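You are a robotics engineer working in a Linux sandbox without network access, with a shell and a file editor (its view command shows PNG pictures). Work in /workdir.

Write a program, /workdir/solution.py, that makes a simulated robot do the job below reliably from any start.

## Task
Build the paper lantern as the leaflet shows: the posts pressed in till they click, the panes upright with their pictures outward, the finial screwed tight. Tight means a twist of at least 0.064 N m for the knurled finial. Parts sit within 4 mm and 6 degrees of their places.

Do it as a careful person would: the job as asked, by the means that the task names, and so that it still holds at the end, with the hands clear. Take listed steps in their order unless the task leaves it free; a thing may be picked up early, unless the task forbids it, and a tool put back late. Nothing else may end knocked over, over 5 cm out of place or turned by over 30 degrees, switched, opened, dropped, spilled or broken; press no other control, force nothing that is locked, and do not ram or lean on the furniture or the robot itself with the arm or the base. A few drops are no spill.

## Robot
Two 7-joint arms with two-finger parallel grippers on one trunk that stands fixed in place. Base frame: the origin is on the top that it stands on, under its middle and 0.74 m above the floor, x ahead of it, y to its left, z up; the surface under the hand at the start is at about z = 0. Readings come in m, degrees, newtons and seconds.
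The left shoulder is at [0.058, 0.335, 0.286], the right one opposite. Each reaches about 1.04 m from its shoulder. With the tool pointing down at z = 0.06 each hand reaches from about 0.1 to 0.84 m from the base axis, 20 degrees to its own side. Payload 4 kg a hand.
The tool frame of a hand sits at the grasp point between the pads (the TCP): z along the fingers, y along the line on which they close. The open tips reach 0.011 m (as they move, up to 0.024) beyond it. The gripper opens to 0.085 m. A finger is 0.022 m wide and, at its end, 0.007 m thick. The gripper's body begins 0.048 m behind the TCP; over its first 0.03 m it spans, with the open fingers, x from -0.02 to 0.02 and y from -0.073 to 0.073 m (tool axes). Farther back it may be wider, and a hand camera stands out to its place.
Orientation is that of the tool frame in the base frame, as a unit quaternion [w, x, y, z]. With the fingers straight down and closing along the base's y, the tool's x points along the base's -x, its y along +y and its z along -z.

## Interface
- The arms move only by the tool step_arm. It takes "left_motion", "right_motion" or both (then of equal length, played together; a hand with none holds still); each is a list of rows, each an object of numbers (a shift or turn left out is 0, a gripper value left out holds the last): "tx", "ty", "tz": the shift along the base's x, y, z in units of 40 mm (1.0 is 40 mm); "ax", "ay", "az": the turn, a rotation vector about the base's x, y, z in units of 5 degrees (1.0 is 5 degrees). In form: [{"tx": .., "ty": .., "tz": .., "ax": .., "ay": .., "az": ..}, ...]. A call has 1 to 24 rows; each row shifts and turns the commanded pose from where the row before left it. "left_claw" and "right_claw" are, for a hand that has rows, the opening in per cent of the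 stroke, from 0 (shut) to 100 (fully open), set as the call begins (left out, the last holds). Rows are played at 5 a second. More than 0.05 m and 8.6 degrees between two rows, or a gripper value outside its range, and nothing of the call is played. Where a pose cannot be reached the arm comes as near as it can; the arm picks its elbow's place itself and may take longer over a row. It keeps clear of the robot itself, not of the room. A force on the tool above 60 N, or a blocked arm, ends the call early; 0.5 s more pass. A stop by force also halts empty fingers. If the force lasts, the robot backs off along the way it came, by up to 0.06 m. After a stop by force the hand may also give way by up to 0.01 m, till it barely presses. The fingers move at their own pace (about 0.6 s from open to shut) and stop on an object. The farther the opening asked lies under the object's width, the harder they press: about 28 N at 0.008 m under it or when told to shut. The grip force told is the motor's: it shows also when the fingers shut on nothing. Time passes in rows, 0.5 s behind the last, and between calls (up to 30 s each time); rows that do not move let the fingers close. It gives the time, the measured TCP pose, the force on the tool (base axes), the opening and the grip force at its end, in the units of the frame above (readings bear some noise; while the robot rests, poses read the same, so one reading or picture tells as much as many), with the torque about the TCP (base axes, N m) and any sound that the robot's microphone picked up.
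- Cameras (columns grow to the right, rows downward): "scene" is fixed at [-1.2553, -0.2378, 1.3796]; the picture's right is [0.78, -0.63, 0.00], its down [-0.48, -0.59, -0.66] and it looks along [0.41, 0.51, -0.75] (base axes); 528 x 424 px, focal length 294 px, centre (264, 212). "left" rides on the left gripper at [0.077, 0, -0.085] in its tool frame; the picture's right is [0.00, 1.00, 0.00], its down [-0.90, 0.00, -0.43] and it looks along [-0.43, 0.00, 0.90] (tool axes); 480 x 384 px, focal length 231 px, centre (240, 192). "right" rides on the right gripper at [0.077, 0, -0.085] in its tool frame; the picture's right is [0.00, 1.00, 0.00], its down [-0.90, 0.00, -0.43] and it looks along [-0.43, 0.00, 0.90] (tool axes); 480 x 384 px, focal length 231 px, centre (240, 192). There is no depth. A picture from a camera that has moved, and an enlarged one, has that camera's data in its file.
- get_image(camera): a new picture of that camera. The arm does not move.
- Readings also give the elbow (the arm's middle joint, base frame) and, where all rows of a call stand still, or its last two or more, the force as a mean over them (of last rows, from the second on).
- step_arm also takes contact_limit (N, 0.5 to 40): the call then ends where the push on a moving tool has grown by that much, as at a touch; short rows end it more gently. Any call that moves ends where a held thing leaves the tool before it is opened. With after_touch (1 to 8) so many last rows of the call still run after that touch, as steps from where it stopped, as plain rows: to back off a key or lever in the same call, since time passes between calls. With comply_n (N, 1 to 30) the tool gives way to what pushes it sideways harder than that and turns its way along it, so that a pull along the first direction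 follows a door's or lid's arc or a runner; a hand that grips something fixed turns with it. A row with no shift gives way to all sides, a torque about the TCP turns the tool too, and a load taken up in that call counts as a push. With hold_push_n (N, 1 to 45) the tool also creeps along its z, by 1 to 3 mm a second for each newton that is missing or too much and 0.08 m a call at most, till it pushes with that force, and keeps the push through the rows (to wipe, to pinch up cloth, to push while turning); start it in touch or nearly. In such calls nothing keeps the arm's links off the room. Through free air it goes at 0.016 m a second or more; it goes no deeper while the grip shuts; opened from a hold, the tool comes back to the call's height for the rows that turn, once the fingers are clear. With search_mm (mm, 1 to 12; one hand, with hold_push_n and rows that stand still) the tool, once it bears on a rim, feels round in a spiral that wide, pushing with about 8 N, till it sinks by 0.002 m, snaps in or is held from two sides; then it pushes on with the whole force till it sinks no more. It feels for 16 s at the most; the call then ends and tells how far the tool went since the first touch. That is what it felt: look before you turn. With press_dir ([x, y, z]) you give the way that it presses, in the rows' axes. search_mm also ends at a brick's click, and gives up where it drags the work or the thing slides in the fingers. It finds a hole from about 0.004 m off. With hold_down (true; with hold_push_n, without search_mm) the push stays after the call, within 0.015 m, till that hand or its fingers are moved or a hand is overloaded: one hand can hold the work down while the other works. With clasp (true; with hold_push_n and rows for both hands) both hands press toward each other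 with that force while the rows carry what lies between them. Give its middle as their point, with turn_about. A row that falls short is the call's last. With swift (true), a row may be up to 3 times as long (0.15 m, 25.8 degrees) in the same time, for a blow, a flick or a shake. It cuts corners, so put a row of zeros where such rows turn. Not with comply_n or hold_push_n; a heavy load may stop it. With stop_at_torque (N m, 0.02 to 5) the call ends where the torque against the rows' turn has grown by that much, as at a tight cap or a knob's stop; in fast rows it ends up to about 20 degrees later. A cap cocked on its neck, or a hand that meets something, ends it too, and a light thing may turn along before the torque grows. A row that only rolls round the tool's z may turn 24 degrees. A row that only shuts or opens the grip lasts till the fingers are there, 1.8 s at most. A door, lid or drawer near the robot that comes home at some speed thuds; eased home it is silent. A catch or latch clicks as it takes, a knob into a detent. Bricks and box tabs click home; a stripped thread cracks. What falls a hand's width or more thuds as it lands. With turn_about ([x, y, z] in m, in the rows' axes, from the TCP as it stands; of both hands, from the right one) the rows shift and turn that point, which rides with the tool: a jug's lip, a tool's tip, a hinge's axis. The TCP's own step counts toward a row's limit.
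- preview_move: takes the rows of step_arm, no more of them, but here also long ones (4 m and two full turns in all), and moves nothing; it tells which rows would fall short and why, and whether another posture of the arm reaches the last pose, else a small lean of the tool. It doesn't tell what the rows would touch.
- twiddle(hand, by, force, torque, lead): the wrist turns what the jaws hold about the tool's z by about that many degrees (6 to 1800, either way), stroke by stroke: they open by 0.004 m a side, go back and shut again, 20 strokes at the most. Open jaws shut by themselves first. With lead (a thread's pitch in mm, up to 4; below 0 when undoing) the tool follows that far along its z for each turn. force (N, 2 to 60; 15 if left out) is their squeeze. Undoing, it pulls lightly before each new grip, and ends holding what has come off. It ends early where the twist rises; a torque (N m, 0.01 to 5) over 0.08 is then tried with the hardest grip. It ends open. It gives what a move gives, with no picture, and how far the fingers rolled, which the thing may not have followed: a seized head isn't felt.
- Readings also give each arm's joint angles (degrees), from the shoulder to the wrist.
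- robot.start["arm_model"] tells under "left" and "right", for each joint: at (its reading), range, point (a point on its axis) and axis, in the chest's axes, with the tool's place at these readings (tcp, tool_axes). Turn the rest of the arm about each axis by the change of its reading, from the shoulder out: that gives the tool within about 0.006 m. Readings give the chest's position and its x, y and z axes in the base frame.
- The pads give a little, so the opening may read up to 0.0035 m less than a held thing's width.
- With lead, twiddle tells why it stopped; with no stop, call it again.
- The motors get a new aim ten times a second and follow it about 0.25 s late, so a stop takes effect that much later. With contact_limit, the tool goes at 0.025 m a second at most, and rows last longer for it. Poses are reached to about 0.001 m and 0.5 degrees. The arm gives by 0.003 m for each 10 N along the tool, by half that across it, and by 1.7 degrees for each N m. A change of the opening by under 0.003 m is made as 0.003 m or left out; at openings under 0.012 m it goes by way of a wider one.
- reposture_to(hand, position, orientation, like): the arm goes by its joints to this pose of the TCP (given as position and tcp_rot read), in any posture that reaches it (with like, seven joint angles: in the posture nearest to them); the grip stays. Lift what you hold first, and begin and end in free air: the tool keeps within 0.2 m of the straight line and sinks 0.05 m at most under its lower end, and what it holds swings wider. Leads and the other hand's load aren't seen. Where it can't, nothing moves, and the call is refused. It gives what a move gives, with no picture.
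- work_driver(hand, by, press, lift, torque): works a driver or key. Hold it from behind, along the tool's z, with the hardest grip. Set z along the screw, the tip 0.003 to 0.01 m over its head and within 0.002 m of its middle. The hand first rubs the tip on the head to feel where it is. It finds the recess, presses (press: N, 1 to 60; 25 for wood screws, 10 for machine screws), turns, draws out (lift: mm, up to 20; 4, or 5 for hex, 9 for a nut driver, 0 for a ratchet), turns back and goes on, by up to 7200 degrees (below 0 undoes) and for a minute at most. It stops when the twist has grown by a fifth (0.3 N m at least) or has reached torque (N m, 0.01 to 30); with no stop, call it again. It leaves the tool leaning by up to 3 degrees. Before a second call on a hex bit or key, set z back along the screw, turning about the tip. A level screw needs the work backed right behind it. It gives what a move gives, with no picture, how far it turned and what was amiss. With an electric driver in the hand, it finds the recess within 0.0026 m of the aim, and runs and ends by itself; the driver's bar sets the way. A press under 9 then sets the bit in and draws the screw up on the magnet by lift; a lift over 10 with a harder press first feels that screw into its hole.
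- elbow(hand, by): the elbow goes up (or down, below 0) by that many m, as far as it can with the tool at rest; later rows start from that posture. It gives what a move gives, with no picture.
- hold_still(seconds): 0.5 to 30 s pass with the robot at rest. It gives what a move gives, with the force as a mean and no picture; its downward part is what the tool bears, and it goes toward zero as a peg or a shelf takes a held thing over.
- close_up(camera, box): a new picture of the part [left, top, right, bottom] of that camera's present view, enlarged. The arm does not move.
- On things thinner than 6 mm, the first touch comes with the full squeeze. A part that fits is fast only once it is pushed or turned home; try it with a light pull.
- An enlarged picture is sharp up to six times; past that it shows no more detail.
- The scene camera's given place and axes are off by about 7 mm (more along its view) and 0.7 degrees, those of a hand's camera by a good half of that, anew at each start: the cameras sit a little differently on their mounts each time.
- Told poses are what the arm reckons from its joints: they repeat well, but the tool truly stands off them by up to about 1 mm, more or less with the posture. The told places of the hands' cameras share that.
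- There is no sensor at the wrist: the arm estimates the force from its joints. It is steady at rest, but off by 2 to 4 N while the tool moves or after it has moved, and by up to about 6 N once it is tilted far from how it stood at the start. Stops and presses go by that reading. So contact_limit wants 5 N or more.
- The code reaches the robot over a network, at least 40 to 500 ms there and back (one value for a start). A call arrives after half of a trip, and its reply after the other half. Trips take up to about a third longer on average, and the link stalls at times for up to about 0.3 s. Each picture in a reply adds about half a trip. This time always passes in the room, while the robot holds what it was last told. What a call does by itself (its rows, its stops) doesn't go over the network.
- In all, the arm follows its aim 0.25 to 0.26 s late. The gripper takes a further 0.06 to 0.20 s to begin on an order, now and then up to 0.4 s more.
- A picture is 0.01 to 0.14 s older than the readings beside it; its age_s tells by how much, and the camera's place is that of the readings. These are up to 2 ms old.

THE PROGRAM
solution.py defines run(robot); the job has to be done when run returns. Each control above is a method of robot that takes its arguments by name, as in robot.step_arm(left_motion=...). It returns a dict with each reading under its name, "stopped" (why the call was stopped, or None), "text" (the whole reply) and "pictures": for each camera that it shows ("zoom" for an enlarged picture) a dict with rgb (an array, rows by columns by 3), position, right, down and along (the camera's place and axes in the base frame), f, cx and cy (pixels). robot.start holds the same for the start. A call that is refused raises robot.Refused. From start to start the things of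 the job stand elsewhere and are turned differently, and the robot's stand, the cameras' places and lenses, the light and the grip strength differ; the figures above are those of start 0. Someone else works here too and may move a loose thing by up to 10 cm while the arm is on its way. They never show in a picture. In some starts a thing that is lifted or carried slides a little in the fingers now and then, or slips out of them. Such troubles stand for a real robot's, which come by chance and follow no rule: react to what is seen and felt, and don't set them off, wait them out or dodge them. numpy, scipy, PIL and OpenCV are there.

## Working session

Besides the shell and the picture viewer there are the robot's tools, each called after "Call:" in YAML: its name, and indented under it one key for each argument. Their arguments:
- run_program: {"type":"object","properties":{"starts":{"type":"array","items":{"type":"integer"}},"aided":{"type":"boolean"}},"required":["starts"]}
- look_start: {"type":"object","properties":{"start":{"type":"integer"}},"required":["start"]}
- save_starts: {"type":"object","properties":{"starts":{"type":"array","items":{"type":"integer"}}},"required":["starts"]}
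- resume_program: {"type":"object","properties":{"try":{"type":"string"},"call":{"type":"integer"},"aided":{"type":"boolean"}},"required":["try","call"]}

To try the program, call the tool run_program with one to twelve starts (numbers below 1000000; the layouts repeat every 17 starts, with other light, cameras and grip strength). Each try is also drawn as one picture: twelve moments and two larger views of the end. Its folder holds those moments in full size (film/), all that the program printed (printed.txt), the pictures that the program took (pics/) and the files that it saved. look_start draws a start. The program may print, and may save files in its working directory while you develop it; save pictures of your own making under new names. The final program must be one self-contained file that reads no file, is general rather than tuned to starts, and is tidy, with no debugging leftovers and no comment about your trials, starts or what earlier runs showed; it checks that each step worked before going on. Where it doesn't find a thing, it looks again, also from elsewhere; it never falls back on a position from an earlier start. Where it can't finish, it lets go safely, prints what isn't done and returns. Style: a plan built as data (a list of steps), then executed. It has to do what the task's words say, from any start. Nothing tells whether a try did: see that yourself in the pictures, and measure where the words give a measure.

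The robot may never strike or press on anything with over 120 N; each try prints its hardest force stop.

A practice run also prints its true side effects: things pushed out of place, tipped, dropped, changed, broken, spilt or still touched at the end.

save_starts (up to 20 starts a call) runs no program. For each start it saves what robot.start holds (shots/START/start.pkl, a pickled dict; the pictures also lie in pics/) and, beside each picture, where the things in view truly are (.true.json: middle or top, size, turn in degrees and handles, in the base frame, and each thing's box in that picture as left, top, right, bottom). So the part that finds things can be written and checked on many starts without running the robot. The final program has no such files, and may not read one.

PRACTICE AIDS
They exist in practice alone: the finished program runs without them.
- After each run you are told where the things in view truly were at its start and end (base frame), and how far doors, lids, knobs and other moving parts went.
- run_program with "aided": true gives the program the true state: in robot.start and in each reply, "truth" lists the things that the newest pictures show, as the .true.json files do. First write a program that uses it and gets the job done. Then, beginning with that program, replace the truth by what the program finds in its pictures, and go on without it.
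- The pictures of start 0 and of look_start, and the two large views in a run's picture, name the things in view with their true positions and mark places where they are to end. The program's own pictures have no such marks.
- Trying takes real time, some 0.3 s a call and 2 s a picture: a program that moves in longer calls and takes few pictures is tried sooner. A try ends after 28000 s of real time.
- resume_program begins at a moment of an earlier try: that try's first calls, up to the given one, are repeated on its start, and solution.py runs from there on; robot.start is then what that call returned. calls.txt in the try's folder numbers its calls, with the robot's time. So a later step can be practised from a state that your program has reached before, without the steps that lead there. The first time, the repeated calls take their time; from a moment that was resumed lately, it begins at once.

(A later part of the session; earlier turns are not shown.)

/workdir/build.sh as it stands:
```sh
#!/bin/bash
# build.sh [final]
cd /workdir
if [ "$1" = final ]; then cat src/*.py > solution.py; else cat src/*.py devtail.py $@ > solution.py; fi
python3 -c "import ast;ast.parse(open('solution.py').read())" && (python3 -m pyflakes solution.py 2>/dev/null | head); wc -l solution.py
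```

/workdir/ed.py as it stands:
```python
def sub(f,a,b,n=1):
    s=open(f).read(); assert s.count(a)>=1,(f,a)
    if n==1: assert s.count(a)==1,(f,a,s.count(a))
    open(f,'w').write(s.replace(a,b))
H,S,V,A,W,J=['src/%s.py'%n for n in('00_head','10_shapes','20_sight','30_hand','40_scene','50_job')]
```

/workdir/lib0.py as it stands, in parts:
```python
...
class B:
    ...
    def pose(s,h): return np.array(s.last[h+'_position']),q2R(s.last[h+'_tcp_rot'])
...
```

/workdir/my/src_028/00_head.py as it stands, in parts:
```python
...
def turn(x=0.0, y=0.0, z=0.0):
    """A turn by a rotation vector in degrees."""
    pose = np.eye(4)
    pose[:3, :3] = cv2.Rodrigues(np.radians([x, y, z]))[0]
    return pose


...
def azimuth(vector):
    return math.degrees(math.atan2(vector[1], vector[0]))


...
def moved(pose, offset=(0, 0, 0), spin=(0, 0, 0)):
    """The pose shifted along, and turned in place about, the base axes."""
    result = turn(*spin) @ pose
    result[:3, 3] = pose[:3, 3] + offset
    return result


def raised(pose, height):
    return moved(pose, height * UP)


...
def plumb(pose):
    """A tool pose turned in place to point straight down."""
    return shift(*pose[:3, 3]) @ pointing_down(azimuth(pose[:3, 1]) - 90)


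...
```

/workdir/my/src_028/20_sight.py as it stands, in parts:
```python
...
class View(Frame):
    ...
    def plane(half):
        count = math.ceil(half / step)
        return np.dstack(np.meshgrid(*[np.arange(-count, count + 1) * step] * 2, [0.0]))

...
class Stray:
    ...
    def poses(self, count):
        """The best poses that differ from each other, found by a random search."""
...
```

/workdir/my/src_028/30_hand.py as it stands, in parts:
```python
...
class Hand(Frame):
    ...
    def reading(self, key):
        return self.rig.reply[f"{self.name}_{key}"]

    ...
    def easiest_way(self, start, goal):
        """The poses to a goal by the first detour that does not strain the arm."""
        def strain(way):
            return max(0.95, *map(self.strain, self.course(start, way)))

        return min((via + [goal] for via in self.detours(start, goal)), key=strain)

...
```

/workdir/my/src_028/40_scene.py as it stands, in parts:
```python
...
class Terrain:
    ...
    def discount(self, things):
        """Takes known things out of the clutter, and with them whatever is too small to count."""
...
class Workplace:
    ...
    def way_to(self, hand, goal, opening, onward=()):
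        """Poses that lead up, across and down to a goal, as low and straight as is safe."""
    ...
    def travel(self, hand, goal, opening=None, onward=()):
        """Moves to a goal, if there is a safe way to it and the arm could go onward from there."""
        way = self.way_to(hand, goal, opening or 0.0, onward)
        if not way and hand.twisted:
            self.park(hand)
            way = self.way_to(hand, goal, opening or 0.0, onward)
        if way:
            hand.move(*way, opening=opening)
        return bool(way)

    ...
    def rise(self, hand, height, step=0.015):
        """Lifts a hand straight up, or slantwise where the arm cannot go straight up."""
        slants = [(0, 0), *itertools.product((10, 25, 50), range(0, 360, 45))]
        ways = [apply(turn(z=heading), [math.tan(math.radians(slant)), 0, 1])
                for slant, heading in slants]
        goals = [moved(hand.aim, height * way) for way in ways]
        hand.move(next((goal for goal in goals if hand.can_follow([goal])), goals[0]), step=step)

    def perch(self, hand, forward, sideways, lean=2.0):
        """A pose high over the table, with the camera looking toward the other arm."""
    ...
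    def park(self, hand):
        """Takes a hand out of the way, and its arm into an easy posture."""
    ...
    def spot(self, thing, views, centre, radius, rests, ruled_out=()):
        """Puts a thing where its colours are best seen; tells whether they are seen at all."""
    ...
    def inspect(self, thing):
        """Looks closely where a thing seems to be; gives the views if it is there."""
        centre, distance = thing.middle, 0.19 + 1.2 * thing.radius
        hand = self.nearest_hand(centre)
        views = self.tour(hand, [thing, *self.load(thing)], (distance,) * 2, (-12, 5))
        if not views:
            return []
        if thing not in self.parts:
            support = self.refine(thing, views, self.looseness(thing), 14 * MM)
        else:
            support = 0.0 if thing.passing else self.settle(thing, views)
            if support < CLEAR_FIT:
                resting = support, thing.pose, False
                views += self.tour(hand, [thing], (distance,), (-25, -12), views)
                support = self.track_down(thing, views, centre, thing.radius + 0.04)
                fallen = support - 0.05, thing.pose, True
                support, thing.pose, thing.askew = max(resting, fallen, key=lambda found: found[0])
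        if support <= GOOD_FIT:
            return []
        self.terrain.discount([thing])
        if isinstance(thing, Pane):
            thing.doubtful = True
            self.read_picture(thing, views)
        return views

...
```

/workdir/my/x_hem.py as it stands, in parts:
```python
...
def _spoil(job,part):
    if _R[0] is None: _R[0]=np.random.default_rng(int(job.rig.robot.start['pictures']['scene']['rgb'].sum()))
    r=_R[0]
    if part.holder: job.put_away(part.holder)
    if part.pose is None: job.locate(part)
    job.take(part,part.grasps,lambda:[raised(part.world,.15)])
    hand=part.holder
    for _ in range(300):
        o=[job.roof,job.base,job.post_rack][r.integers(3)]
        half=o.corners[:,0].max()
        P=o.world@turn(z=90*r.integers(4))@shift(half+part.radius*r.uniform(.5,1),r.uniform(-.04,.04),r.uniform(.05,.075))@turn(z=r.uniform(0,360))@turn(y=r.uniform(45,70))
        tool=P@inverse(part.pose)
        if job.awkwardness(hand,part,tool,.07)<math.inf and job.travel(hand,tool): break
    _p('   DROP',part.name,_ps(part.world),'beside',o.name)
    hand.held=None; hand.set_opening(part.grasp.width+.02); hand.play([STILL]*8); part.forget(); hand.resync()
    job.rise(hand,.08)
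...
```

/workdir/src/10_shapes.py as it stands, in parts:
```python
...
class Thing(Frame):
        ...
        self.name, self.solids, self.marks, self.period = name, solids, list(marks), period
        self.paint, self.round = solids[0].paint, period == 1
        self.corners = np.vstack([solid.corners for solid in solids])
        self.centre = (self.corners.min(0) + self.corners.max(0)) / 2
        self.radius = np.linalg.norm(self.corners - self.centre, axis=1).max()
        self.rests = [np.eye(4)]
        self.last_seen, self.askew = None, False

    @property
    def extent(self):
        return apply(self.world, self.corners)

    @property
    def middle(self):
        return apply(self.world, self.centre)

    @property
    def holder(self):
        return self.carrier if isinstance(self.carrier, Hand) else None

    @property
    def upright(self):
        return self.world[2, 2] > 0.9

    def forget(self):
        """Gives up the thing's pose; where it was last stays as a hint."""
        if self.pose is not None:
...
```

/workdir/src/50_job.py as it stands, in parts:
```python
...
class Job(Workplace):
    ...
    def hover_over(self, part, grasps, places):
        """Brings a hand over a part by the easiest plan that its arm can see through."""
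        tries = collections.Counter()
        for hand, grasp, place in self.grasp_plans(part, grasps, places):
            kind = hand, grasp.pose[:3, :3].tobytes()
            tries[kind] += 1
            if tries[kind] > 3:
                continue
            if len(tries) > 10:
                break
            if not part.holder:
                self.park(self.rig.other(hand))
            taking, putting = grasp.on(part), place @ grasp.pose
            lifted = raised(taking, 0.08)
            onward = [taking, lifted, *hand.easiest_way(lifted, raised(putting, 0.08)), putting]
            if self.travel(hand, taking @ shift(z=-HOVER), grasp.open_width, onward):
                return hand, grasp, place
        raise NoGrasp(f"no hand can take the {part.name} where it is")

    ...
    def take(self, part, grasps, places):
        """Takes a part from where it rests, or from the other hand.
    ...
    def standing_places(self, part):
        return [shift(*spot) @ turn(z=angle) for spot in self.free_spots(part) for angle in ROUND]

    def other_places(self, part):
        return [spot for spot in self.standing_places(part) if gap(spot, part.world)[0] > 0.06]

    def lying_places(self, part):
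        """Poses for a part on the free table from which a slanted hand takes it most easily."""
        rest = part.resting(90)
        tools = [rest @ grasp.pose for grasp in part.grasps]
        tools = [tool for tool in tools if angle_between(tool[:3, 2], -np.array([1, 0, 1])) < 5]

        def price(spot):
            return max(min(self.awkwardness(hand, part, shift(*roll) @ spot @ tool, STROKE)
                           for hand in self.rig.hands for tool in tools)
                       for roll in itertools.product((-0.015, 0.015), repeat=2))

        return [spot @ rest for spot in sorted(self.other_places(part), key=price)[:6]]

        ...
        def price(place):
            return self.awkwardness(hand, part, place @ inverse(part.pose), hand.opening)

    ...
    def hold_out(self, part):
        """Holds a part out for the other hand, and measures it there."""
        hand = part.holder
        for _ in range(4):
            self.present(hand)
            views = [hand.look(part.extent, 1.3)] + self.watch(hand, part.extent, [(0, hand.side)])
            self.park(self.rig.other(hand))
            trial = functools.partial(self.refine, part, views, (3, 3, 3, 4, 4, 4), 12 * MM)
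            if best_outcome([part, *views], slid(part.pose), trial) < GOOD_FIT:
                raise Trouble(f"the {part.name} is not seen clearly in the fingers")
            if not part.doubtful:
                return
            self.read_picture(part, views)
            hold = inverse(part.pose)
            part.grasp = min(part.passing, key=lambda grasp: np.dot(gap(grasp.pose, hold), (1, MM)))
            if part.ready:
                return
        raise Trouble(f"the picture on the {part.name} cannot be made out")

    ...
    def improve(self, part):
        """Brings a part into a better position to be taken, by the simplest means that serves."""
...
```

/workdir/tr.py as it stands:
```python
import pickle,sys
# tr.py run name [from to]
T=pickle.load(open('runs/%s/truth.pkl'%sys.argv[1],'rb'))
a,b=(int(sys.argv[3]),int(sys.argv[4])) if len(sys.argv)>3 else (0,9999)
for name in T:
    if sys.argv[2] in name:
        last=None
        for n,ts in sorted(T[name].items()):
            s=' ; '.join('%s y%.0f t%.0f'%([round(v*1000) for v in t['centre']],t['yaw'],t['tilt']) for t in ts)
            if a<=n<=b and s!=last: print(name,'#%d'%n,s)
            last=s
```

```bash
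cd /workdir; grep -A8 "STEP spoil tea" runs/029_start224/log.txt | cut -c1-200 | head -12; grep -h -A3 "STEP setting in the tea" runs/0*_start{105,122,139,156,207}/log.txt | grep "grasp"; grep -B3 -A12 "t288 the finial has left" runs/029_start224/log.txt | cut -c1-200;  grep -B8 "the tea light has left" runs/029_start22[68]/log.txt | cut -c25-230
```

```text
STEP spoil tea t369 call 219
   TROUBLE t369 no hand can take the tea light where it is
      #221 t371.7 step l n5  P[455.9, 158.3, 185.6] F[0.9, -1.0, -0.4] w84.8/0 J-11,30,-50,103,29,55,-30 
   TROUBLE t372 no hand can take the tea light where it is
   TROUBLE t372 no hand can take the tea light where it is
   TROUBLE t372 no hand can take the tea light where it is
   TROUBLE t372 no hand can take the tea light where it is
   TROUBLE t372 no hand can take the tea light where it is
   TROUBLE t372 no hand can take the tea light where it is
   grasp tea light right pick (122.0 60.0 30.0|y-0.0 t180.0) strain 0.34 place (299.6 0.1 50.8|y0.3 t179.8) strain 0.14
   grasp tea light right pick (122.0 58.0 30.0|y-0.0 t180.0) strain 0.35 place (301.0 0.8 50.9|y-0.2 t179.8) strain 0.13 cpu1.2
   grasp tea light right pick (124.0 56.0 30.0|y180.0 t180.0) strain 0.36 place (299.4 0.2 50.4|y90.3 t179.8) strain 0.13 cpu1.7
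   fit049 t285 finial 0.97 (450.2 -529.7 12.4|y91.1 t90.0) | finia[0.3,-1.8,0.8,0,0,0.9] cpu0.0
      #172 t286.5 step r n4 {'right_claw': 0.0} P[449.9, -500.7, 25.3] F[-3.3, -2.1, 1.3] w23.2/44 J-28,68,-53,116,91,93,9 
      #174 t288.1 step r n5  P[449.2, -500.4, 55.6] F[-2.1, -2.2, 1.6] w0.0/35 J-29,64,-56,116,88,94,12 stopped in row 5 (right hand): the held thing left the tool; the commanded pose is now the measu
   TROUBLE t288 the finial has left the fingers
      #176 t290.9 step r n10  P[449.6, -500.0, 185.8] F[-2.8, -1.9, 1.6] w0.0/35 J-34,48,-66,113,76,97,26 
      #178 t293.1 step r n7 {'right_claw': 100.0} P[427.6, -418.7, 283.9] F[-2.0, -1.6, 2.3] w84.8/0 J-64,48,-100,97,47,94,62 
      #181 t296.7 step r n13 {'right_claw': 100.0} P[544.2, -506.6, 283.8] F[-1.5, -1.9, 1.7] w84.8/0 J-51,44,-67,70,40,90,-9 
   track050 t297 finial 0.90 (449.1 -526.1 10.4|y179.9 t90.8) [ 449. -510.   10.] r0.22 views 2 call 182 cpu1.1 true [([0.451, -0.511, 0.012], 90)]
      #184 t300.3 step r n6 {'right_claw': 100.0} P[454.4, -505.0, 106.5] F[-0.2, -2.5, 2.9] w84.8/0 J-65,47,-63,109,52,53,-23 
      #187 t304.0 step r n13 {'right_claw': 100.0} P[452.5, -518.6, 106.8] F[0.2, -0.1, 2.0] w84.8/0 J-46,36,-35,106,34,48,-107 
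   search finial (447.3 -514.2 0.0|y0.0 t0.0) 0.67
   search finial (450.9 -526.0 11.6|y95.9 t90.0) 0.85
   search finial (456.4 -515.7 18.2|y-14.8 t121.0) 0.79
   fit051 t304 finial 0.48 (449.1 -517.8 0.1|y0.0 t0.0) | finia[1.8,-3.6,0.1,0,0,0] cpu0.1
   fit052 t304 finial 0.91 (449.0 -526.4 12.1|y89.2 t90.0) | finia[0,-0.3,0.4,0,0,-6.7] cpu0.1
   fit053 t304 finial 0.37 (460.4 -519.2 18.3|y-9.8 t121.0) | finia[3.7,-4.6,0.2,0,0,5.0] cpu0.1
t-   fit121 t1052 tea light 0.78 (483.1 -484.4 26.6|y159.2 t133.0) | tea l[-0.4,0.1,0.1,0,0,0.2] cpu0.0
t-      #532 t1053.8 step r n3  P[519.5, -498.4, 72.3] F[1.0, 0.7, 3.0] w60.4/0 J-31,62,-25,60,18,90,-13 
t-      #533 t1056.7 step r n10 {'contact_limit': 9.0} P[499.9, -490.3, 32.6] F[2.3, 0.6, 1.7] w60.4/0 J-31,63,-24,67,18,82,-14 
t-   home_in [-0.5 -0.3  0.1] -> [-0.5 -0.3  0.1] ang 0.25
t-   fit122 t1057 tea light 0.83 (482.4 -484.1 26.9|y158.8 t133.0) | tea l[-0.8,0.2,0.3,0,0,-0.4] cpu0.0
t-      #535 t1059.6 step r n4 {'right_claw': 38.8} P[500.0, -490.5, 32.6] F[2.2, 0.6, 1.9] w36.9/16 J-31,63,-24,67,18,82,-14 
t-      #537 t1061.7 step r n5  P[500.0, -490.2, 62.6] F[-0.6, 1.3, -1.5] w36.9/17 J-31,60,-24,67,18,85,-14 
t-      #539 t1064.9 step r n13  P[375.3, -497.3, 73.7] F[1.9, 0.0, -0.2] w33.4/0 J-71,40,-52,121,39,36,43 stopped in row 11 (right hand): the held thing left the tool; the commanded pose is now the measure
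t:   TROUBLE t1065 the tea light has left the fingers

t-      #413 t771.4 step l n10 {'contact_limit': 9.0} P[498.7, -218.6, 31.3] F[-3.0, -1.0, 2.8] w61.2/0 J44,68,-43,66,79,65,76 
t-      #414 t772.4 step l n2  P[499.2, -218.1, 30.3] F[-4.0, -1.8, 3.3] w61.2/1 J44,68,-43,66,80,65,76 
t-      #415 t773.4 step l n2  P[499.9, -217.2, 29.9] F[-4.3, -1.7, 3.7] w61.2/1 J44,68,-43,66,80,65,76 
t-   home_in [ 1.4  1.3 -1.6] -> [ 0.2 -0.1 -0.2] ang 0.36
t-   fit095 t773 tea light 0.76 (495.2 -217.7 26.5|y-173.8 t133.0) | tea l[-0.4,1.0,-0.1,0,0,5.2] cpu0.0
t-      #417 t775.3 step l n4 {'left_claw': 38.8} P[500.4, -217.1, 29.2] F[-1.6, -3.4, 1.4] w37.2/16 J44,68,-43,66,80,64,76 
t-      #419 t777.0 step l n5  P[501.3, -215.8, 57.9] F[-0.8, -0.8, -2.8] w37.2/17 J43,66,-45,66,79,67,78 
t-      #421 t782.5 step l n23  P[352.0, 605.0, 69.3] F[-0.4, 0.5, -0.5] w32.8/0 J-86,41,-28,117,155,-30,116 heard: thud | stopped in row 23 (left hand): the held thing left the tool; the commanded pose is 
t:   TROUBLE t782 the tea light has left the fingersgrep: runs/0*_start105/log.txt: No such file or directory
```

```bash
cd /workdir; python3 - <<'E'
from ed import *
sub(A,'''    @property
    def twisted(self):
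        """Whether the arm has wound itself far out of its upright plane."""
        joints = self.reading("joint angles")
        return abs(joints[2]) > 60 or abs(joints[4]) > 100
''','''    @property
    def flipped(self):
        """Whether the wrist has swung over to its other side."""
        return self.reading("joint angles")[5] < 0

    @property
    def twisted(self):
        """Whether the arm has wound itself far out of its upright plane."""
        joints = self.reading("joint angles")
        return abs(joints[2]) > 60 or abs(joints[4]) > 100 or self.flipped
''')
sub(W,'''        way = self.way_to(hand, goal, opening or 0.0, onward)
        if not way and hand.twisted:''','''        if hand.flipped and not hand.held:
            self.park(hand)
        way = self.way_to(hand, goal, opening or 0.0, onward)
        if not way and hand.twisted:''')
sub(W,'''        """Lifts a hand straight up, or slantwise where the arm cannot go straight up."""''','''        """Lifts a hand straight up; slantwise or turning where the arm cannot do that."""''')
sub(W,'''        goals = [moved(hand.aim, height * way) for way in ways]
''','''        goals = [moved(hand.aim, height * way) for way in ways]
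        if not hand.held:
            goals += [plumb(goals[0]) @ turn(z=roll) for roll in (0, 45, -45, 90, -90)]
''')
sub(W,'''        self.terrain.discount([thing])
        if isinstance(thing, Pane):''','''        self.terrain.discount([thing])
        if thing.round:
            # Its x axis is made to point down, as in its resting poses.
            thing.pose = thing.pose @ turn(z=azimuth(-thing.pose[2, :3]))
        if isinstance(thing, Pane):''')
sub(J,'''            onward = [taking, lifted, *hand.easiest_way(lifted, raised(putting, 0.08)), putting]
''','''            lifted, over = raised(taking, 0.08), raised(putting, 0.08)
            onward = [taking, lifted, *hand.easiest_way(lifted, over), putting, over]
''')
sub(J,'''            lifted = raised(taking, 0.08)
''','')
sub(J,'''        return [spot @ rest for spot in sorted(self.other_places(part), key=price)[:6]]''','''        spots = sorted(self.other_places(part), key=price)
        sides = [[spot for spot in spots if spot[1, 3] * side > 0][:4] for side in (1, -1)]
        return [spot @ rest for spot in itertools.chain(*sides) if price(spot) < math.inf]''')
E
grep -n "def hover_over" -A22 src/50_job.py; time timeout 280 python3 o_chain.py t 30; time timeout 280 python3 o_chain.py f 30
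```

```text
82:    def hover_over(self, part, grasps, places):
83-        """Brings a hand over a part by the easiest plan that its arm can see through."""
84-        tries = collections.Counter()
85-        for hand, grasp, place in self.grasp_plans(part, grasps, places):
86-            kind = hand, grasp.pose[:3, :3].tobytes()
87-            tries[kind] += 1
88-            if tries[kind] > 3:
89-                continue
90-            if len(tries) > 10:
91-                break
92-            if not part.holder:
93-                self.park(self.rig.other(hand))
94-            taking, putting = grasp.on(part), place @ grasp.pose
95-            lifted, over = raised(taking, 0.08), raised(putting, 0.08)
96-            onward = [taking, lifted, *hand.easiest_way(lifted, over), putting, over]
97-            if self.travel(hand, taking @ shift(z=-HOVER), grasp.open_width, onward):
98-                return hand, grasp, place
99-        raise NoGrasp(f"no hand can take the {part.name} where it is")
100-
101-    def refind(self, part):
102-        """Looks for a part again: first on the lantern or in the rack that it belongs to."""
103-        if part.holder:
104-            raise Trouble(f"the {part.name} is not seen where the other hand holds it")
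[('1:FLS', 1), ('1:FS', 1), ('1:LS', 10), ('1:S', 4), ('2:FLLS', 2), ('2:FLS', 3), ('2:LS', 9)]
[('1:LS', 6), ('1:S', 10), ('2:FLS', 4), ('2:LS', 10)]
real	1m15.080s
user	2m22.010s
sys	0m0.261s

real	1m28.039s
user	2m51.370s
sys	0m0.250s
```

```bash
cd /workdir; python3 - <<'E'
from ed import *
sub('my/x_hem.py',"""    job.take(part,part.grasps,lambda:[raised(part.world,.15)])
""","""    for _ in range(4):
        try: job.take(part,part.grasps,lambda:job.standing_places(part) if part.upright else []); break
        except NoGrasp: job.improve(part)
""")
sub('my/x_hem.py',"[job.roof,job.base,job.post_rack][r.integers(3)]","[job.roof,job.base,job.base,job.post_rack][r.integers(4)]")
E
cat > chain.sh <<'E'
#!/bin/bash
# chain.sh RUN : compact history of each start after the first drop
for d in runs/$1_start*; do echo "== $d"; grep "DROP\|  > \|TROUBLE\|  grasp\|END" $d/log.txt | grep -v "no hand can take\|cannot be slid" | awk '/  > /{if(a=="drag_clear")printf "d "; a=$2; next} /  grasp/{printf "%s ", substr(a,1,1) (a==""?"t":""); a=""; next} /DROP/{printf "\n%s | ", $0; a=""; next} {printf "[%s] ", $0}' | sed 's/  */ /g; s/TROUBLE //g' | cut -c1-${W:-230}; echo; done
E
chmod +x chain.sh; ./build.sh my/x_hem.py
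```

```text
2798 solution.py
```

Call:
run_program:
  starts: [225,228,229,230,231,232]
  aided: true

```text
start 225: the program ran to its end; ended at 2575 s after 1450 calls; force stops 0; side effects: lantern light on the floor; picture: runs/030_start225/film.png
truly, at the start (base frame, m): battery tea light middle [0.424, -0.031, 0.019], turned 100.0 degrees; star pane middle [0.246, 0.296, 0.058], turned -85.0 degrees; tree pane middle [0.182, 0.174, 0.058], turned -85.0 degrees; moon pane middle [0.172, 0.289, 0.058], turned -85.0 degrees; house pane middle [0.262, 0.181, 0.058], turned -85.0 degrees; lantern roof middle [0.414, -0.256, 0.029], turned -87.0 degrees; grooved post middle [0.239, -0.281, 0.069], turned -83.0 degrees; grooved post middle [0.299, -0.274, 0.069], turned -83.0 degrees; grooved post middle [0.246, -0.34, 0.069], turned -83.0 degrees; grooved post middle [0.306, -0.333, 0.069], turned -83.0 degrees; leaflet middle [0.604, -0.02, 0.133], turned -90.0 degrees; lantern base middle [0.3, 0.0, 0.013], turned -90.0 degrees; post rack middle [0.272, -0.307, 0.011], turned -83.0 degrees; folded pink t-shirt middle [0.539, 0.335, 0.031], turned 91.0 degrees; folded pink t-shirt middle [0.54, 0.344, 0.01], turned 89.0 degrees; pane rack middle [0.214, 0.235, 0.011], turned -85.0 degrees
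truly, at the end (base frame, m): star pane middle [0.244, 0.294, 0.058], turned -87.0 degrees; tree pane middle [0.178, 0.174, 0.058], turned -87.0 degrees; moon pane middle [0.171, 0.29, 0.058], turned -87.0 degrees; house pane middle [0.257, 0.178, 0.058], turned -87.0 degrees; lantern roof middle [0.414, -0.259, 0.029], turned -88.0 degrees; grooved post middle [0.239, -0.281, 0.069], turned -83.0 degrees; grooved post middle [0.299, -0.274, 0.069], turned -83.0 degrees; grooved post middle [0.246, -0.34, 0.069], turned -83.0 degrees; grooved post middle [0.306, -0.333, 0.069], turned -83.0 degrees; knurled finial middle [0.34, 0.472, 0.016], turned -9.0 degrees; teal pen cap middle [0.501, -0.674, 0.036], turned 90.0 degrees; pink t-shirt middle [0.528, 0.684, 0.03], its own corners (two of the hem, then the upper outer ends) [[0.563, 0.672, 0.002], [0.554, 0.614, 0.002], [0.573, 0.651, 0.023], [0.494, 0.683, 0.002]], the middle of its top edge [0.496, 0.62, 0.002], 21% lying open
standing the finial up: reposture_to was refused: it found no way there; nothing moved
stand tea: the tea light is nowhere to be seen
stand tea: the tea light is nowhere to be seen
stand tea: the tea light is nowhere to be seen
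stand tea: the tea light is nowhere to be seen
stand tea: the tea light is nowhere to be seen
stand tea: the tea light is nowhere to be seen
stand tea: the tea light is nowhere to be seen
stand tea: the tea light is nowhere to be seen
stand tea: the tea light is nowhere to be seen
stand tea: the tea light is nowhere to be seen
Not done: stand tea

start 228: the program ran to its end; ended at 1036 s after 617 calls; force stops 0; side effects: none; picture: runs/030_start228/film.png
truly, at the start (base frame, m): battery tea light middle [0.38, -0.123, 0.019], turned 150.0 degrees; star pane middle [0.278, 0.317, 0.058], turned -58.0 degrees; tree pane middle [0.276, 0.179, 0.058], turned -58.0 degrees; moon pane middle [0.215, 0.278, 0.058], turned -58.0 degrees; house pane middle [0.344, 0.221, 0.058], turned -58.0 degrees; lantern roof middle [0.424, -0.25, 0.029], turned -83.0 degrees; grooved post middle [0.253, -0.238, 0.069], turned -107.0 degrees; grooved post middle [0.31, -0.256, 0.069], turned -107.0 degrees; grooved post middle [0.235, -0.295, 0.069], turned -107.0 degrees; grooved post middle [0.292, -0.313, 0.069], turned -107.0 degrees; leaflet middle [0.604, -0.02, 0.133], turned -90.0 degrees; post rack middle [0.272, -0.275, 0.011], turned -107.0 degrees; lantern base middle [0.3, 0.0, 0.013], turned -90.0 degrees; pane rack middle [0.277, 0.248, 0.011], turned -58.0 degrees; folded pink t-shirt middle [0.539, 0.335, 0.031], turned 91.0 degrees; folded pink t-shirt middle [0.54, 0.344, 0.01], turned 89.0 degrees
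truly, at the end (base frame, m): battery tea light middle [0.43, 0.15, 0.019], turned -93.0 degrees; star pane middle [0.278, 0.317, 0.058], turned -58.0 degrees; tree pane middle [0.276, 0.179, 0.058], turned -58.0 degrees; moon pane middle [0.215, 0.278, 0.058], turned -58.0 degrees; house pane middle [0.344, 0.221, 0.058], turned -58.0 degrees; lantern roof middle [0.425, -0.25, 0.029], turned -83.0 degrees; grooved post middle [0.253, -0.238, 0.069], turned -107.0 degrees; grooved post middle [0.31, -0.256, 0.069], turned -107.0 degrees; grooved post middle [0.235, -0.295, 0.069], turned -107.0 degrees; grooved post middle [0.292, -0.313, 0.069], turned -107.0 degrees; knurled finial middle [0.44, -0.501, 0.016], turned -177.0 degrees; pane rack middle [0.277, 0.248, 0.011], turned -58.0 degrees; lantern base middle [0.3, 0.0, 0.013], turned -90.0 degrees; leaflet middle [0.604, -0.02, 0.133], turned -90.0 degrees; folded pink t-shirt middle [0.539, 0.335, 0.031], turned 91.0 degrees; folded pink t-shirt middle [0.54, 0.344, 0.01], turned 89.0 degrees
standing the finial up: the finial has left the fingers
The lantern is built.

start 229: the program ran to its end; ended at 1377 s after 832 calls; force stops 0; side effects: none; picture: runs/030_start229/film.png
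truly, at the start (base frame, m): battery tea light middle [0.323, -0.302, 0.019], turned -164.0 degrees; star pane middle [0.355, 0.395, 0.058], turned -108.0 degrees; tree pane middle [0.249, 0.307, 0.058], turned -108.0 degrees; moon pane middle [0.284, 0.417, 0.058], turned -108.0 degrees; house pane middle [0.325, 0.282, 0.058], turned -108.0 degrees; lantern roof middle [0.422, -0.115, 0.029], turned -88.0 degrees; grooved post middle [0.249, -0.11, 0.069], turned -83.0 degrees; grooved post middle [0.309, -0.103, 0.069], turned -83.0 degrees; grooved post middle [0.256, -0.17, 0.069], turned -83.0 degrees; grooved post middle [0.315, -0.163, 0.069], turned -83.0 degrees; knurled finial middle [0.32, -0.016, 0.012], turned 34.0 degrees; post rack middle [0.282, -0.137, 0.011], turned -83.0 degrees; leaflet middle [0.604, 0.08, 0.133], turned -90.0 degrees; lantern base middle [0.3, 0.1, 0.013], turned -90.0 degrees; pane rack middle [0.302, 0.351, 0.011], turned -108.0 degrees; folded pink t-shirt middle [0.539, 0.435, 0.031], turned 91.0 degrees
truly, at the end (base frame, m): battery tea light middle [0.441, -0.281, 0.019], turned 109.0 degrees; star pane middle [0.352, 0.402, 0.058], turned -107.0 degrees; tree pane middle [0.251, 0.311, 0.058], turned -107.0 degrees; moon pane middle [0.285, 0.422, 0.058], turned -107.0 degrees; house pane middle [0.327, 0.288, 0.058], turned -107.0 degrees; lantern roof middle [0.426, -0.044, 0.029], turned -89.0 degrees; grooved post middle [0.247, -0.111, 0.069], turned -82.0 degrees; grooved post middle [0.306, -0.103, 0.069], turned -82.0 degrees; grooved post middle [0.255, -0.171, 0.069], turned -82.0 degrees; grooved post middle [0.314, -0.162, 0.069], turned -82.0 degrees; knurled finial middle [0.521, -0.4, 0.016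], turned -105.0 degrees; post rack middle [0.28, -0.137, 0.011], turned -82.0 degrees; peg board middle [0.53, -0.6, 0.012], turned 90.0 degrees; leaflet middle [0.604, 0.08, 0.133], turned -90.0 degrees; lantern base middle [0.3, 0.1, 0.013], turned -90.0 degrees; folded pink t-shirt middle [0.539, 0.435, 0.031], turned 91.0 degrees
standing the finial up: the fingers missed the finial
standing the finial up: the left hand did not arrive: out of reach
standing the finial up: reposture_to was refused: it found no way there; nothing moved
standing the finial up: reposture_to was refused: it found no way there; nothing moved
The lantern is built.

start 230: the program ran to its end; ended at 1147 s after 609 calls; force stops 0; side effects: none; picture: runs/030_start230/film.png
truly, at the start (base frame, m): battery tea light middle [0.423, -0.183, 0.019], turned 80.0 degrees; star pane middle [0.204, 0.207, 0.058], turned -64.0 degrees; tree pane middle [0.189, 0.07, 0.058], turned -64.0 degrees; moon pane middle [0.137, 0.174, 0.058], turned -64.0 degrees; house pane middle [0.26, 0.105, 0.058], turned -64.0 degrees; lantern roof middle [0.413, -0.332, 0.029], turned -170.0 degrees; grooved post middle [0.201, -0.294, 0.069], turned -63.0 degrees; grooved post middle [0.254, -0.267, 0.069], turned -63.0 degrees; grooved post middle [0.228, -0.347, 0.069], turned -63.0 degrees; grooved post middle [0.281, -0.32, 0.069], turned -63.0 degrees; knurled finial middle [0.253, -0.437, 0.012], turned -125.0 degrees; lantern base middle [0.3, -0.1, 0.013], turned -90.0 degrees; leaflet middle [0.604, -0.12, 0.133], turned -90.0 degrees; teal pen cap middle [0.501, -0.774, 0.036], turned 90.0 degrees; brass ring middle [0.56, -0.774, 0.016], turned 90.0 degrees; post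 rack middle [0.241, -0.307, 0.011], turned -63.0 degrees
truly, at the end (base frame, m): battery tea light middle [0.449, -0.118, 0.019], turned -69.0 degrees; star pane middle [0.204, 0.207, 0.058], turned -64.0 degrees; tree pane middle [0.189, 0.07, 0.058], turned -64.0 degrees; moon pane middle [0.137, 0.174, 0.058], turned -64.0 degrees; house pane middle [0.26, 0.105, 0.058], turned -64.0 degrees; lantern roof middle [0.417, -0.319, 0.029], turned -169.0 degrees; grooved post middle [0.201, -0.294, 0.069], turned -63.0 degrees; grooved post middle [0.254, -0.267, 0.069], turned -63.0 degrees; grooved post middle [0.228, -0.348, 0.069], turned -63.0 degrees; grooved post middle [0.282, -0.32, 0.069], turned -63.0 degrees; leaflet middle [0.604, -0.12, 0.133], turned -90.0 degrees; lantern base middle [0.3, -0.1, 0.013], turned -90.0 degrees; post rack middle [0.241, -0.307, 0.011], turned -63.0 degrees; folded pink t-shirt middle [0.539, 0.235, 0.031], turned 91.0 degrees; pane rack middle [0.196, 0.138, 0.011], turned -64.0 degrees; folded pink t-shirt middle [0.54, 0.244, 0.01], turned 89.0 degrees
stand tea: reposture_to was refused: it found no way there; nothing moved
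stand tea: reposture_to was refused: it found no way there; nothing moved
The lantern is built.

start 231: the program ran to its end; ended at 975 s after 633 calls; force stops 0; side effects: none; picture: runs/030_start231/film.png
truly, at the start (base frame, m): battery tea light middle [0.446, -0.02, 0.019], turned 62.0 degrees; star pane middle [0.246, 0.321, 0.058], turned -74.0 degrees; tree pane middle [0.207, 0.189, 0.058], turned -74.0 degrees; moon pane middle [0.175, 0.301, 0.058], turned -74.0 degrees; house pane middle [0.284, 0.212, 0.058], turned -74.0 degrees; lantern roof middle [0.42, -0.251, 0.029], turned -89.0 degrees; grooved post middle [0.252, -0.141, 0.069], turned -110.0 degrees; grooved post middle [0.308, -0.161, 0.069], turned -110.0 degrees; grooved post middle [0.231, -0.197, 0.069], turned -110.0 degrees; grooved post middle [0.288, -0.217, 0.069], turned -110.0 degrees; folded pink t-shirt middle [0.539, 0.335, 0.031], turned 91.0 degrees; leaflet middle [0.604, -0.02, 0.133], turned -90.0 degrees; folded pink t-shirt middle [0.54, 0.344, 0.01], turned 89.0 degrees; pane rack middle [0.227, 0.255, 0.011], turned -74.0 degrees; lantern base middle [0.3, 0.0, 0.013], turned -90.0 degrees; post rack middle [0.27, -0.179, 0.011], turned -110.0 degrees
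truly, at the end (base frame, m): battery tea light middle [0.391, 0.182, 0.019], turned -33.0 degrees; star pane middle [0.245, 0.321, 0.058], turned -75.0 degrees; tree pane middle [0.206, 0.19, 0.058], turned -75.0 degrees; moon pane middle [0.174, 0.302, 0.058], turned -75.0 degrees; house pane middle [0.283, 0.212, 0.058], turned -75.0 degrees; lantern roof middle [0.415, -0.25, 0.029], turned -88.0 degrees; grooved post middle [0.252, -0.14, 0.069], turned -110.0 degrees; grooved post middle [0.308, -0.161, 0.069], turned -110.0 degrees; grooved post middle [0.231, -0.197, 0.069], turned -110.0 degrees; grooved post middle [0.288, -0.217, 0.069], turned -110.0 degrees; knurled finial middle [0.497, -0.223, 0.016], turned 115.0 degrees; pane rack middle [0.225, 0.256, 0.011], turned -75.0 degrees; lantern base middle [0.3, 0.0, 0.013], turned -90.0 degrees; folded pink t-shirt middle [0.539, 0.335, 0.031], turned 91.0 degrees; folded pink t-shirt middle [0.54, 0.344, 0.01], turned 89.0 degrees; leaflet middle [0.604, -0.02, 0.133], turned -90.0 degrees
stand tea: the fingers missed the tea light
stand tea: the fingers missed the tea light
stand tea: the right hand did not arrive: stopped in row 13 (right hand): the arm was blocked (arm near the robot's body); the commanded pose is now the measured one
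stand tea: the right hand did not arrive: out of reach
The lantern is built.

start 232: the program ran to its end; ended at 903 s after 519 calls; force stops 0; side effects: none; picture: runs/030_start232/film.png
truly, at the start (base frame, m): battery tea light middle [0.195, 0.117, 0.019], turned -164.0 degrees; star pane middle [0.27, 0.354, 0.058], turned -67.0 degrees; tree pane middle [0.247, 0.219, 0.058], turned -67.0 degrees; moon pane middle [0.202, 0.326, 0.058], turned -67.0 degrees; house pane middle [0.321, 0.25, 0.058], turned -67.0 degrees; lantern roof middle [0.411, -0.245, 0.029], turned -162.0 degrees; grooved post middle [0.162, -0.122, 0.069], turned -78.0 degrees; grooved post middle [0.221, -0.11, 0.069], turned -78.0 degrees; grooved post middle [0.175, -0.181, 0.069], turned -78.0 degrees; grooved post middle [0.234, -0.168, 0.069], turned -78.0 degrees; knurled finial middle [0.436, 0.02, 0.012], turned -177.0 degrees; leaflet middle [0.604, -0.02, 0.133], turned -90.0 degrees; folded pink t-shirt middle [0.539, 0.335, 0.031], turned 91.0 degrees; folded pink t-shirt middle [0.54, 0.343, 0.01], turned 89.0 degrees; lantern base middle [0.3, 0.0, 0.013], turned -90.0 degrees; pane rack middle [0.259, 0.287, 0.011], turned -67.0 degrees
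truly, at the end (base frame, m): battery tea light middle [0.41, -0.007, 0.019], turned -58.0 degrees; star pane middle [0.27, 0.354, 0.058], turned -67.0 degrees; tree pane middle [0.247, 0.219, 0.058], turned -67.0 degrees; moon pane middle [0.202, 0.326, 0.058], turned -67.0 degrees; house pane middle [0.321, 0.25, 0.058], turned -67.0 degrees; lantern roof middle [0.411, -0.245, 0.029], turned -162.0 degrees; grooved post middle [0.162, -0.122, 0.069], turned -78.0 degrees; grooved post middle [0.221, -0.11, 0.069], turned -78.0 degrees; grooved post middle [0.175, -0.181, 0.069], turned -78.0 degrees; grooved post middle [0.234, -0.168, 0.069], turned -78.0 degrees; knurled finial middle [0.4, -0.52, 0.016], turned 48.0 degrees; lantern base middle [0.3, 0.0, 0.013], turned -90.0 degrees; leaflet middle [0.604, -0.02, 0.133], turned -90.0 degrees; post rack middle [0.198, -0.145, 0.011], turned -78.0 degrees; pane rack middle [0.259, 0.287, 0.011], turned -67.0 degrees; folded pink t-shirt middle [0.539, 0.335, 0.031], turned 91.0 degrees
stand tea: reposture_to was refused: it found no way there; nothing moved
stand tea: reposture_to was refused: it found no way there; nothing moved
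stand tea: reposture_to was refused: it found no way there; nothing moved
The lantern is built.
```

```bash
cd /workdir; ./chain.sh 030
```

```text
== runs/030_start225
s t 
 DROP finial (376.8 -9.6 66.7|y179.9 t50.3) beside base | d l s t t 
 DROP tea light (213.5 -15.9 63.0|y18.5 t50.8) beside base | f l s t 
 DROP finial (298.3 84.4 52.1|y-78.2 t60.5) beside base | l s t t 
 DROP tea light (379.1 -37.9 72.3|y111.4 t55.9) beside base | t 
 DROP finial (405.8 -186.0 65.2|y-33.1 t51.0) beside roof | s [ t821 reposture_to was refused: it found no way there; nothing moved] t 
 DROP tea light (404.0 -338.5 56.1|y36.5 t47.9) beside roof | [ t1028 the tea light is nowhere to be seen] [ t1174 the tea light is nowhere to be seen] [ t1329 the tea light is nowhere to be seen] [ t1492 the tea light is nowhere 

== runs/030_start228
l s t 
 DROP finial (382.6 17.4 61.6|y-66.3 t57.4) beside base | l s t 
 DROP tea light (415.2 -165.9 69.5|y177.7 t55.9) beside roof | s t 
 DROP finial (425.1 -322.3 68.2|y-45.3 t58.7) beside roof | s t 
 DROP tea light (388.2 -15.8 60.9|y118.5 t55.9) beside base | s t 
 DROP finial (344.3 -262.8 68.2|y-2.6 t49.6) beside post rack | d f l [ t762 the finial has left the fingers] l s t 
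 DROP tea light (270.4 -90.9 75.2|y120.0 t54.8) beside base | l l s [END t1036] 

== runs/030_start229
l s t 
 DROP finial (346.4 -91.8 51.2|y70.9 t47.2) beside post rack | t 
 DROP tea light (285.8 188.1 65.1|y-97.3 t47.2) beside base | d f t 
 DROP finial (320.1 181.6 64.6|y-67.5 t67.5) beside base | d f [ t516 the fingers missed the finial] l s t [ t589 the left hand did not arrive: out of reach] [ t608 reposture_to was refused: it found no way there; nothing moved] [
 DROP tea light (305.8 15.2 74.8|y145.9 t67.1) beside base | l t t l s t 
 DROP finial (223.1 139.3 71.5|y-82.0 t62.8) beside base | d s t 
 DROP tea light (500.8 -129.1 53.4|y96.4 t64.4) beside roof | [END t1376] 

== runs/030_start230
s t 
 DROP finial (305.5 -293.1 61.1|y-33.9 t56.4) beside post rack | s t 
 DROP tea light (497.6 -318.3 53.0|y-127.4 t51.6) beside roof | d f l s t 
 DROP finial (203.6 -248.7 55.2|y69.0 t51.4) beside post rack | d f t t t t t t t t t t t t t t t t t t t t t t t t t t t t t t t t t t t t t t t t t t t t t t t t s t 
 DROP tea light (498.6 -322.7 71.4|y-119.1 t64.0) beside roof | [ t824 reposture_to was refused: it found no way there; nothing moved] [ t824 reposture_to was refused: it found no way there; nothing moved] t 
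 DROP finial (306.6 -178.9 73.7|y-26.8 t52.0) beside base | l s t 
 DROP tea light (207.5 -122.6 61.5|y29.8 t47.9) beside base | l s [END t1147] 

== runs/030_start231
s t 
 DROP finial (304.2 85.4 68.7|y-68.7 t67.5) beside base | d f l s t 
 DROP tea light (212.7 8.8 64.6|y-12.9 t45.4) beside base | d f [ t400 the fingers missed the tea light] d f [ t440 the fingers missed the tea light] d f s t 
 DROP finial (437.1 -329.9 67.9|y78.6 t47.2) beside roof | s t 
 DROP tea light (442.2 -175.3 57.8|y108.3 t55.9) beside roof | t 
 DROP finial (495.5 -227.6 65.4|y-160.6 t53.4) beside roof | t 
 DROP tea light (213.0 -235.1 52.1|y-49.5 t55.5) beside post rack | [ t838 the right hand did not arrive: stopped in row 13 (right hand): the arm was blocked (arm near the robot's body); the commanded pose is now the measured one]

== runs/030_start232
s t 
 DROP finial (259.3 -100.5 59.7|y60.0 t54.1) beside post rack | l s t 
 DROP tea light (363.4 -179.7 67.6|y136.0 t47.5) beside roof | t 
 DROP finial (228.1 -211.0 58.5|y-82.9 t61.7) beside post rack | l s t 
 DROP tea light (196.0 -67.1 57.5|y64.8 t63.7) beside post rack | d f l s [ t677 reposture_to was refused: it found no way there; nothing moved] [ t677 reposture_to was refused: it found no way there; nothing moved] [ t677 repostu
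 DROP finial (219.3 16.8 56.6|y-20.5 t67.1) beside base | s t t l s t 
 DROP tea light (392.8 -5.0 67.1|y153.8 t48.8) beside base | [END t903] 
```

```bash
cd /workdir; for s in 225 229 230 232; do echo == $s; grep -B3 -A3 "reposture_to was refused" runs/030_start$s/log.txt | sed "s/{'hand.*like/like/" | cut -c1-230; done; grep -B12 -A8 "t838 the right" runs/030_start231/log.txt | cut -c1-200
```

```text
== 225
      #498 t810.2 step r n6  P[340.2, 453.1, 82.7] F[1.3, 2.2, 0.8] w38.4/0 J41,72,-42,73,19,-7,31 
      #500 t820.3 step r n24  P[368.8, -570.1, 420.3] F[-0.3, 1.8, 1.1] w38.4/0 J15,17,73,76,165,-96,145 
      #501 t821.0 step r n1  P[368.5, -569.7, 420.2] F[-1.0, 2.1, 0.6] w38.4/0 J15,17,73,77,165,-96,145 
   TROUBLE t821 reposture_to was refused: it found no way there; nothing moved
      #503 t837.9 repo r n0 like': [-37.2343627127775, 9.587248139271926, 0.0, 75.21065488339389, 0.0, 93.99008824140543, -52.63772605889662]} P[370.4, -569.9, 420.4] F[1.9, 1.7, -1.9] w38.4/0 J-35,10,2,75,1,94,-53 
      #505 t840.6 step l n9 {'left_claw': 100.0} P[339.6, 477.2, 127.3] F[0.2, 0.1, 0.6] w84.8/0 J-24,17,-1,127,9,36,-84 
      #508 t844.8 step l n16 {'left_claw': 100.0} P[380.3, 470.5, 120.0] F[-1.3, -1.0, -0.7] w84.8/0 J-39,31,-27,109,20,56,1 
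== 229
      #350 t601.1 step l n5  P[430.2, 249.1, 74.3] F[0.3, 3.7, -3.1] w37.7/0 J4,71,-65,99,-110,-108,176 
      #352 t607.0 step l n24  P[369.8, 571.3, 420.0] F[-1.0, -0.7, -0.7] w37.7/0 J-81,20,-68,73,-159,-98,108 
      #353 t607.8 step l n1  P[370.0, 571.0, 419.7] F[-1.0, -0.8, -0.5] w37.7/0 J-81,20,-68,73,-159,-97,108 
   TROUBLE t608 reposture_to was refused: it found no way there; nothing moved
   TROUBLE t608 reposture_to was refused: it found no way there; nothing moved
      #356 t620.6 repo l n0 like': [-35.90830695069145, 9.558991508167464, 0.0, 75.21833596001082, 0.0, 94.04775952529664, -53.960451424084184]} P[369.6, 570.6, 420.2] F[-2.4, -1.2, -1.8] w37.7/0 J-36,10,0,75,2,94,-53 
      #358 t623.6 step l n11 {'left_claw': 100.0} P[431.5, 262.5, 116.9] F[1.0, 1.2, -0.4] w84.7/0 J5,26,-12,115,15,42,-107 
      #361 t627.4 step l n13 {'left_claw': 100.0} P[432.2, 259.6, 118.1] F[-1.7, -0.1, -1.3] w84.7/0 J-22,29,-44,119,32,38,-22 
== 230
STEP stand tea t818 call 433
      #435 t823.5 step r n24  P[370.6, -569.9, 419.2] F[1.1, 1.0, -0.1] w58.5/0 J4,13,54,76,171,-95,138 
      #436 t824.4 step r n1  P[370.4, -569.8, 418.9] F[1.7, 1.0, 1.2] w58.5/0 J5,13,54,76,171,-95,138 
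   TROUBLE t824 reposture_to was refused: it found no way there; nothing moved
   TROUBLE t824 reposture_to was refused: it found no way there; nothing moved
      #439 t839.9 repo r n0 like': [-35.81960259998539, 9.473947176247128, 0.0, 75.32071099234588, 0.0, 94.03294045369508, -54.04946583332577]} P[370.2, -570.1, 419.9] F[-1.0, -0.4, 0.9] w58.5/0 J-36,10,1,75,1,94,-53 
      #441 t842.2 step r n6 {'right_claw': 100.0} P[472.8, -433.3, 301.2] F[-0.3, 0.6, -1.1] w85.3/0 J-17,17,-4,88,1,76,-87 
      #444 t846.7 step r n16 {'right_claw': 100.0} P[528.2, -340.0, 314.6] F[0.9, 0.1, -1.0] w85.3/0 J-21,16,-26,90,8,64,-6 
== 232
      #393 t669.5 step r n4 {'right_claw': 61.2} P[415.9, 150.4, 23.2] F[-2.3, 0.3, 1.0] w52.4/0 J2,80,-65,82,-150,-40,-110 
      #394 t671.3 step r n6  P[416.0, 150.5, 90.0] F[-3.0, 1.3, 0.5] w52.4/0 J1,74,-68,83,-153,-44,-113 
      #396 t676.9 step r n21  P[369.1, -570.1, 419.5] F[0.8, -1.6, -0.2] w52.4/0 J-80,46,-112,74,-129,-118,78 
   TROUBLE t677 reposture_to was refused: it found no way there; nothing moved
   TROUBLE t677 reposture_to was refused: it found no way there; nothing moved
   TROUBLE t677 reposture_to was refused: it found no way there; nothing moved
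      #400 t691.5 repo r n0 like': [-35.93009242074147, 9.381624758832125, 0.0, 75.44618345686074, 0.0, 93.99668433445534, -53.94014448802422]} P[369.6, -570.0, 419.6] F[0.2, -1.8, 0.1] w52.4/0 J-37,10,-0,75,1,94,-53 
      #402 t695.1 step l n13 {'left_claw': 100.0} P[410.6, 168.7, 138.9] F[-0.9, -1.1, 1.0] w84.7/0 J30,24,2,111,5,47,-111 
      #405 t698.7 step l n13 {'left_claw': 100.0} P[418.1, 158.5, 139.3] F[-1.2, 0.0, 0.1] w84.7/0 J7,24,-25,115,16,39,-21 
   TROUBLE t817 no hand can take the tea light where it is
  > drag_clear tea light t817
      #491 t827.7 step r n24  P[362.6, -554.2, 413.5] F[0.8, 1.0, -2.1] w84.8/0 J-86,20,-73,77,20,96,-67 
      #492 t828.7 step r n2  P[370.9, -569.9, 420.2] F[-0.2, 1.0, -1.4] w84.8/0 J-82,21,-69,73,22,98,-73 
      #493 t832.7 repo r n0 {'hand': 'right', 'position': [0.37, -0.57, 0.42], 'orientation': [-0.0123407149398269, -0.7069990853988242, 0.7069990853988243, -0.0123407149398269], 'like': [-35.89203418
      #494 preview: left : row 4, 5, 6 (row 4: the arm would meet the robot's body; short by 0.025 m and 2.0 degrees; another post
      #495 preview: left : row 4, 5, 6 (row 4: the arm would meet the robot's body; short by 0.024 m and 2.0 degrees; another post
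      #496 preview: left : row 4, 5, 6 (row 4: the arm would meet the robot's body; short by 0.019 m and 2.0 degrees; another post
      #497 preview: left : row 4, 5, 6 (row 4: the arm would meet the robot's body; short by 0.019 m and 2.0 degrees; another post
      #498 preview: left : row 5, 6, 7 (row 5: the arm would meet the robot's body; short by 0.016 m and 2.0 degrees; another post
      #499 preview: left : row 5, 6, 7 (row 5: the arm would meet the robot's body; short by 0.016 m and 2.0 degrees; another post
      #501 t838.2 step r n13 {'right_claw': 0.0} P[157.7, -368.8, 143.5] F[2.0, 0.7, -0.3] w0.0/35 J-24,22,-14,133,7,62,-5 stops so far: 1 | stopped in row 13 (right hand): the arm was blocked (arm ne
   TROUBLE t838 the right hand did not arrive: stopped in row 13 (right hand): the arm was blocked (arm near the robot's body); the commanded pose is now the measured one
      #503 t839.8 step r n4  P[158.0, -369.2, 185.4] F[1.7, 0.4, 0.1] w0.0/34 J-25,15,-14,130,5,71,-2 stops so far: 1
      #505 t841.6 step r n5 {'right_claw': 100.0} P[216.5, -347.7, 195.2] F[1.8, 0.4, -0.4] w84.8/0 J-23,-1,-18,133,1,60,5 stops so far: 1
      #508 t845.3 step r n13 {'right_claw': 100.0} P[94.4, -492.8, 273.8] F[1.0, 0.9, -1.4] w84.8/0 J-59,-10,21,122,-1,78,-20 stops so far: 1
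   search tea light (122.4 -343.4 0.0|y0.0 t0.0) 0.26
   search tea light (113.8 -337.3 18.9|y-39.6 t90.0) 0.45
   search tea light (128.0 -349.4 26.5|y-46.0 t133.0) 0.48
   fit115 t845 tea light 0.19 (121.4 -348.0 0.2|y0.0 t0.0) | tea l[-1.0,-4.6,0.2,0,0,0] cpu0.1
   fit116 t845 tea light 0.71 (118.8 -339.6 18.9|y-46.7 t90.0) | tea l[3.4,-4.0,0,0,0,-7.1] cpu0.1
```

```bash
cd /workdir; python3 tr.py 030_start229 "lantern roof" | head -20; grep -h -A16 "> drag_clear" runs/030_start231/log.txt | grep "hold_push\|track\|drag_clear\|contact_limit" | cut -c1-170 | head -40
```

```text
lantern roof #1 [422, -115, 29] y-88 t0
lantern roof #119 [423, -115, 29] y-89 t0
lantern roof #132 [433, -57, 29] y-89 t0
lantern roof #133 [433, -56, 29] y-89 t0
lantern roof #134 [434, -50, 29] y-89 t0
lantern roof #650 [433, -50, 29] y-89 t0
lantern roof #651 [427, -44, 29] y-89 t0
lantern roof #654 [426, -44, 29] y-89 t0
  > drag_clear finial t190
      #119 t202.8 step l n9 {'contact_limit': 5.0} P[309.0, 152.6, 42.2] F[2.9, 2.5, 2.5] w0.0/34 J37,44,-16,110,27,57,-39 stopped in row 9 (left hand): the force on the 
      #120 t204.2 step l n4 {'hold_push_n': 7} P[309.1, 152.7, 42.2] F[2.6, 2.9, 7.5] w0.0/34 J37,44,-16,110,27,57,-39 
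      #121 t208.5 step l n18 {'hold_push_n': 7} P[376.1, 134.9, 26.6] F[-1.4, 2.3, 6.2] w0.0/34 J34,50,-15,98,28,62,-33 
   track036 t216 finial 0.72 (285.6 147.5 10.9|y107.2 t88.0) [301. 153.  11.] r0.22 views 2 call 128 cpu1.3 true [([0.302, 0.151, 0.012], 90)]
  > drag_clear tea light t376
      #235 t392.2 step l n10 {'contact_limit': 9.0} P[104.0, -22.4, 31.9] F[2.1, 1.7, 1.9] w65.2/0 J37,50,-35,113,-0,38,-62 
  > drag_clear tea light t419
      #263 t434.9 step l n9 {'contact_limit': 9.0} P[105.0, -25.7, 32.7] F[2.2, 1.9, 1.5] w65.2/0 J36,51,-38,113,3,37,-67 
  > drag_clear tea light t460
      #289 t473.6 step l n9 {'contact_limit': 9.0} P[115.5, -21.2, 32.5] F[2.1, 1.8, -0.1] w65.2/0 J34,51,-39,113,6,37,-68 
      #296 t485.8 step l n14 {'contact_limit': 10.0} P[357.9, 475.2, 32.8] F[2.2, 1.9, 2.9] w41.2/41 J-37,53,-31,100,32,68,-11 stopped in row 14 (left hand): the force on
  > drag_clear tea light t817
```

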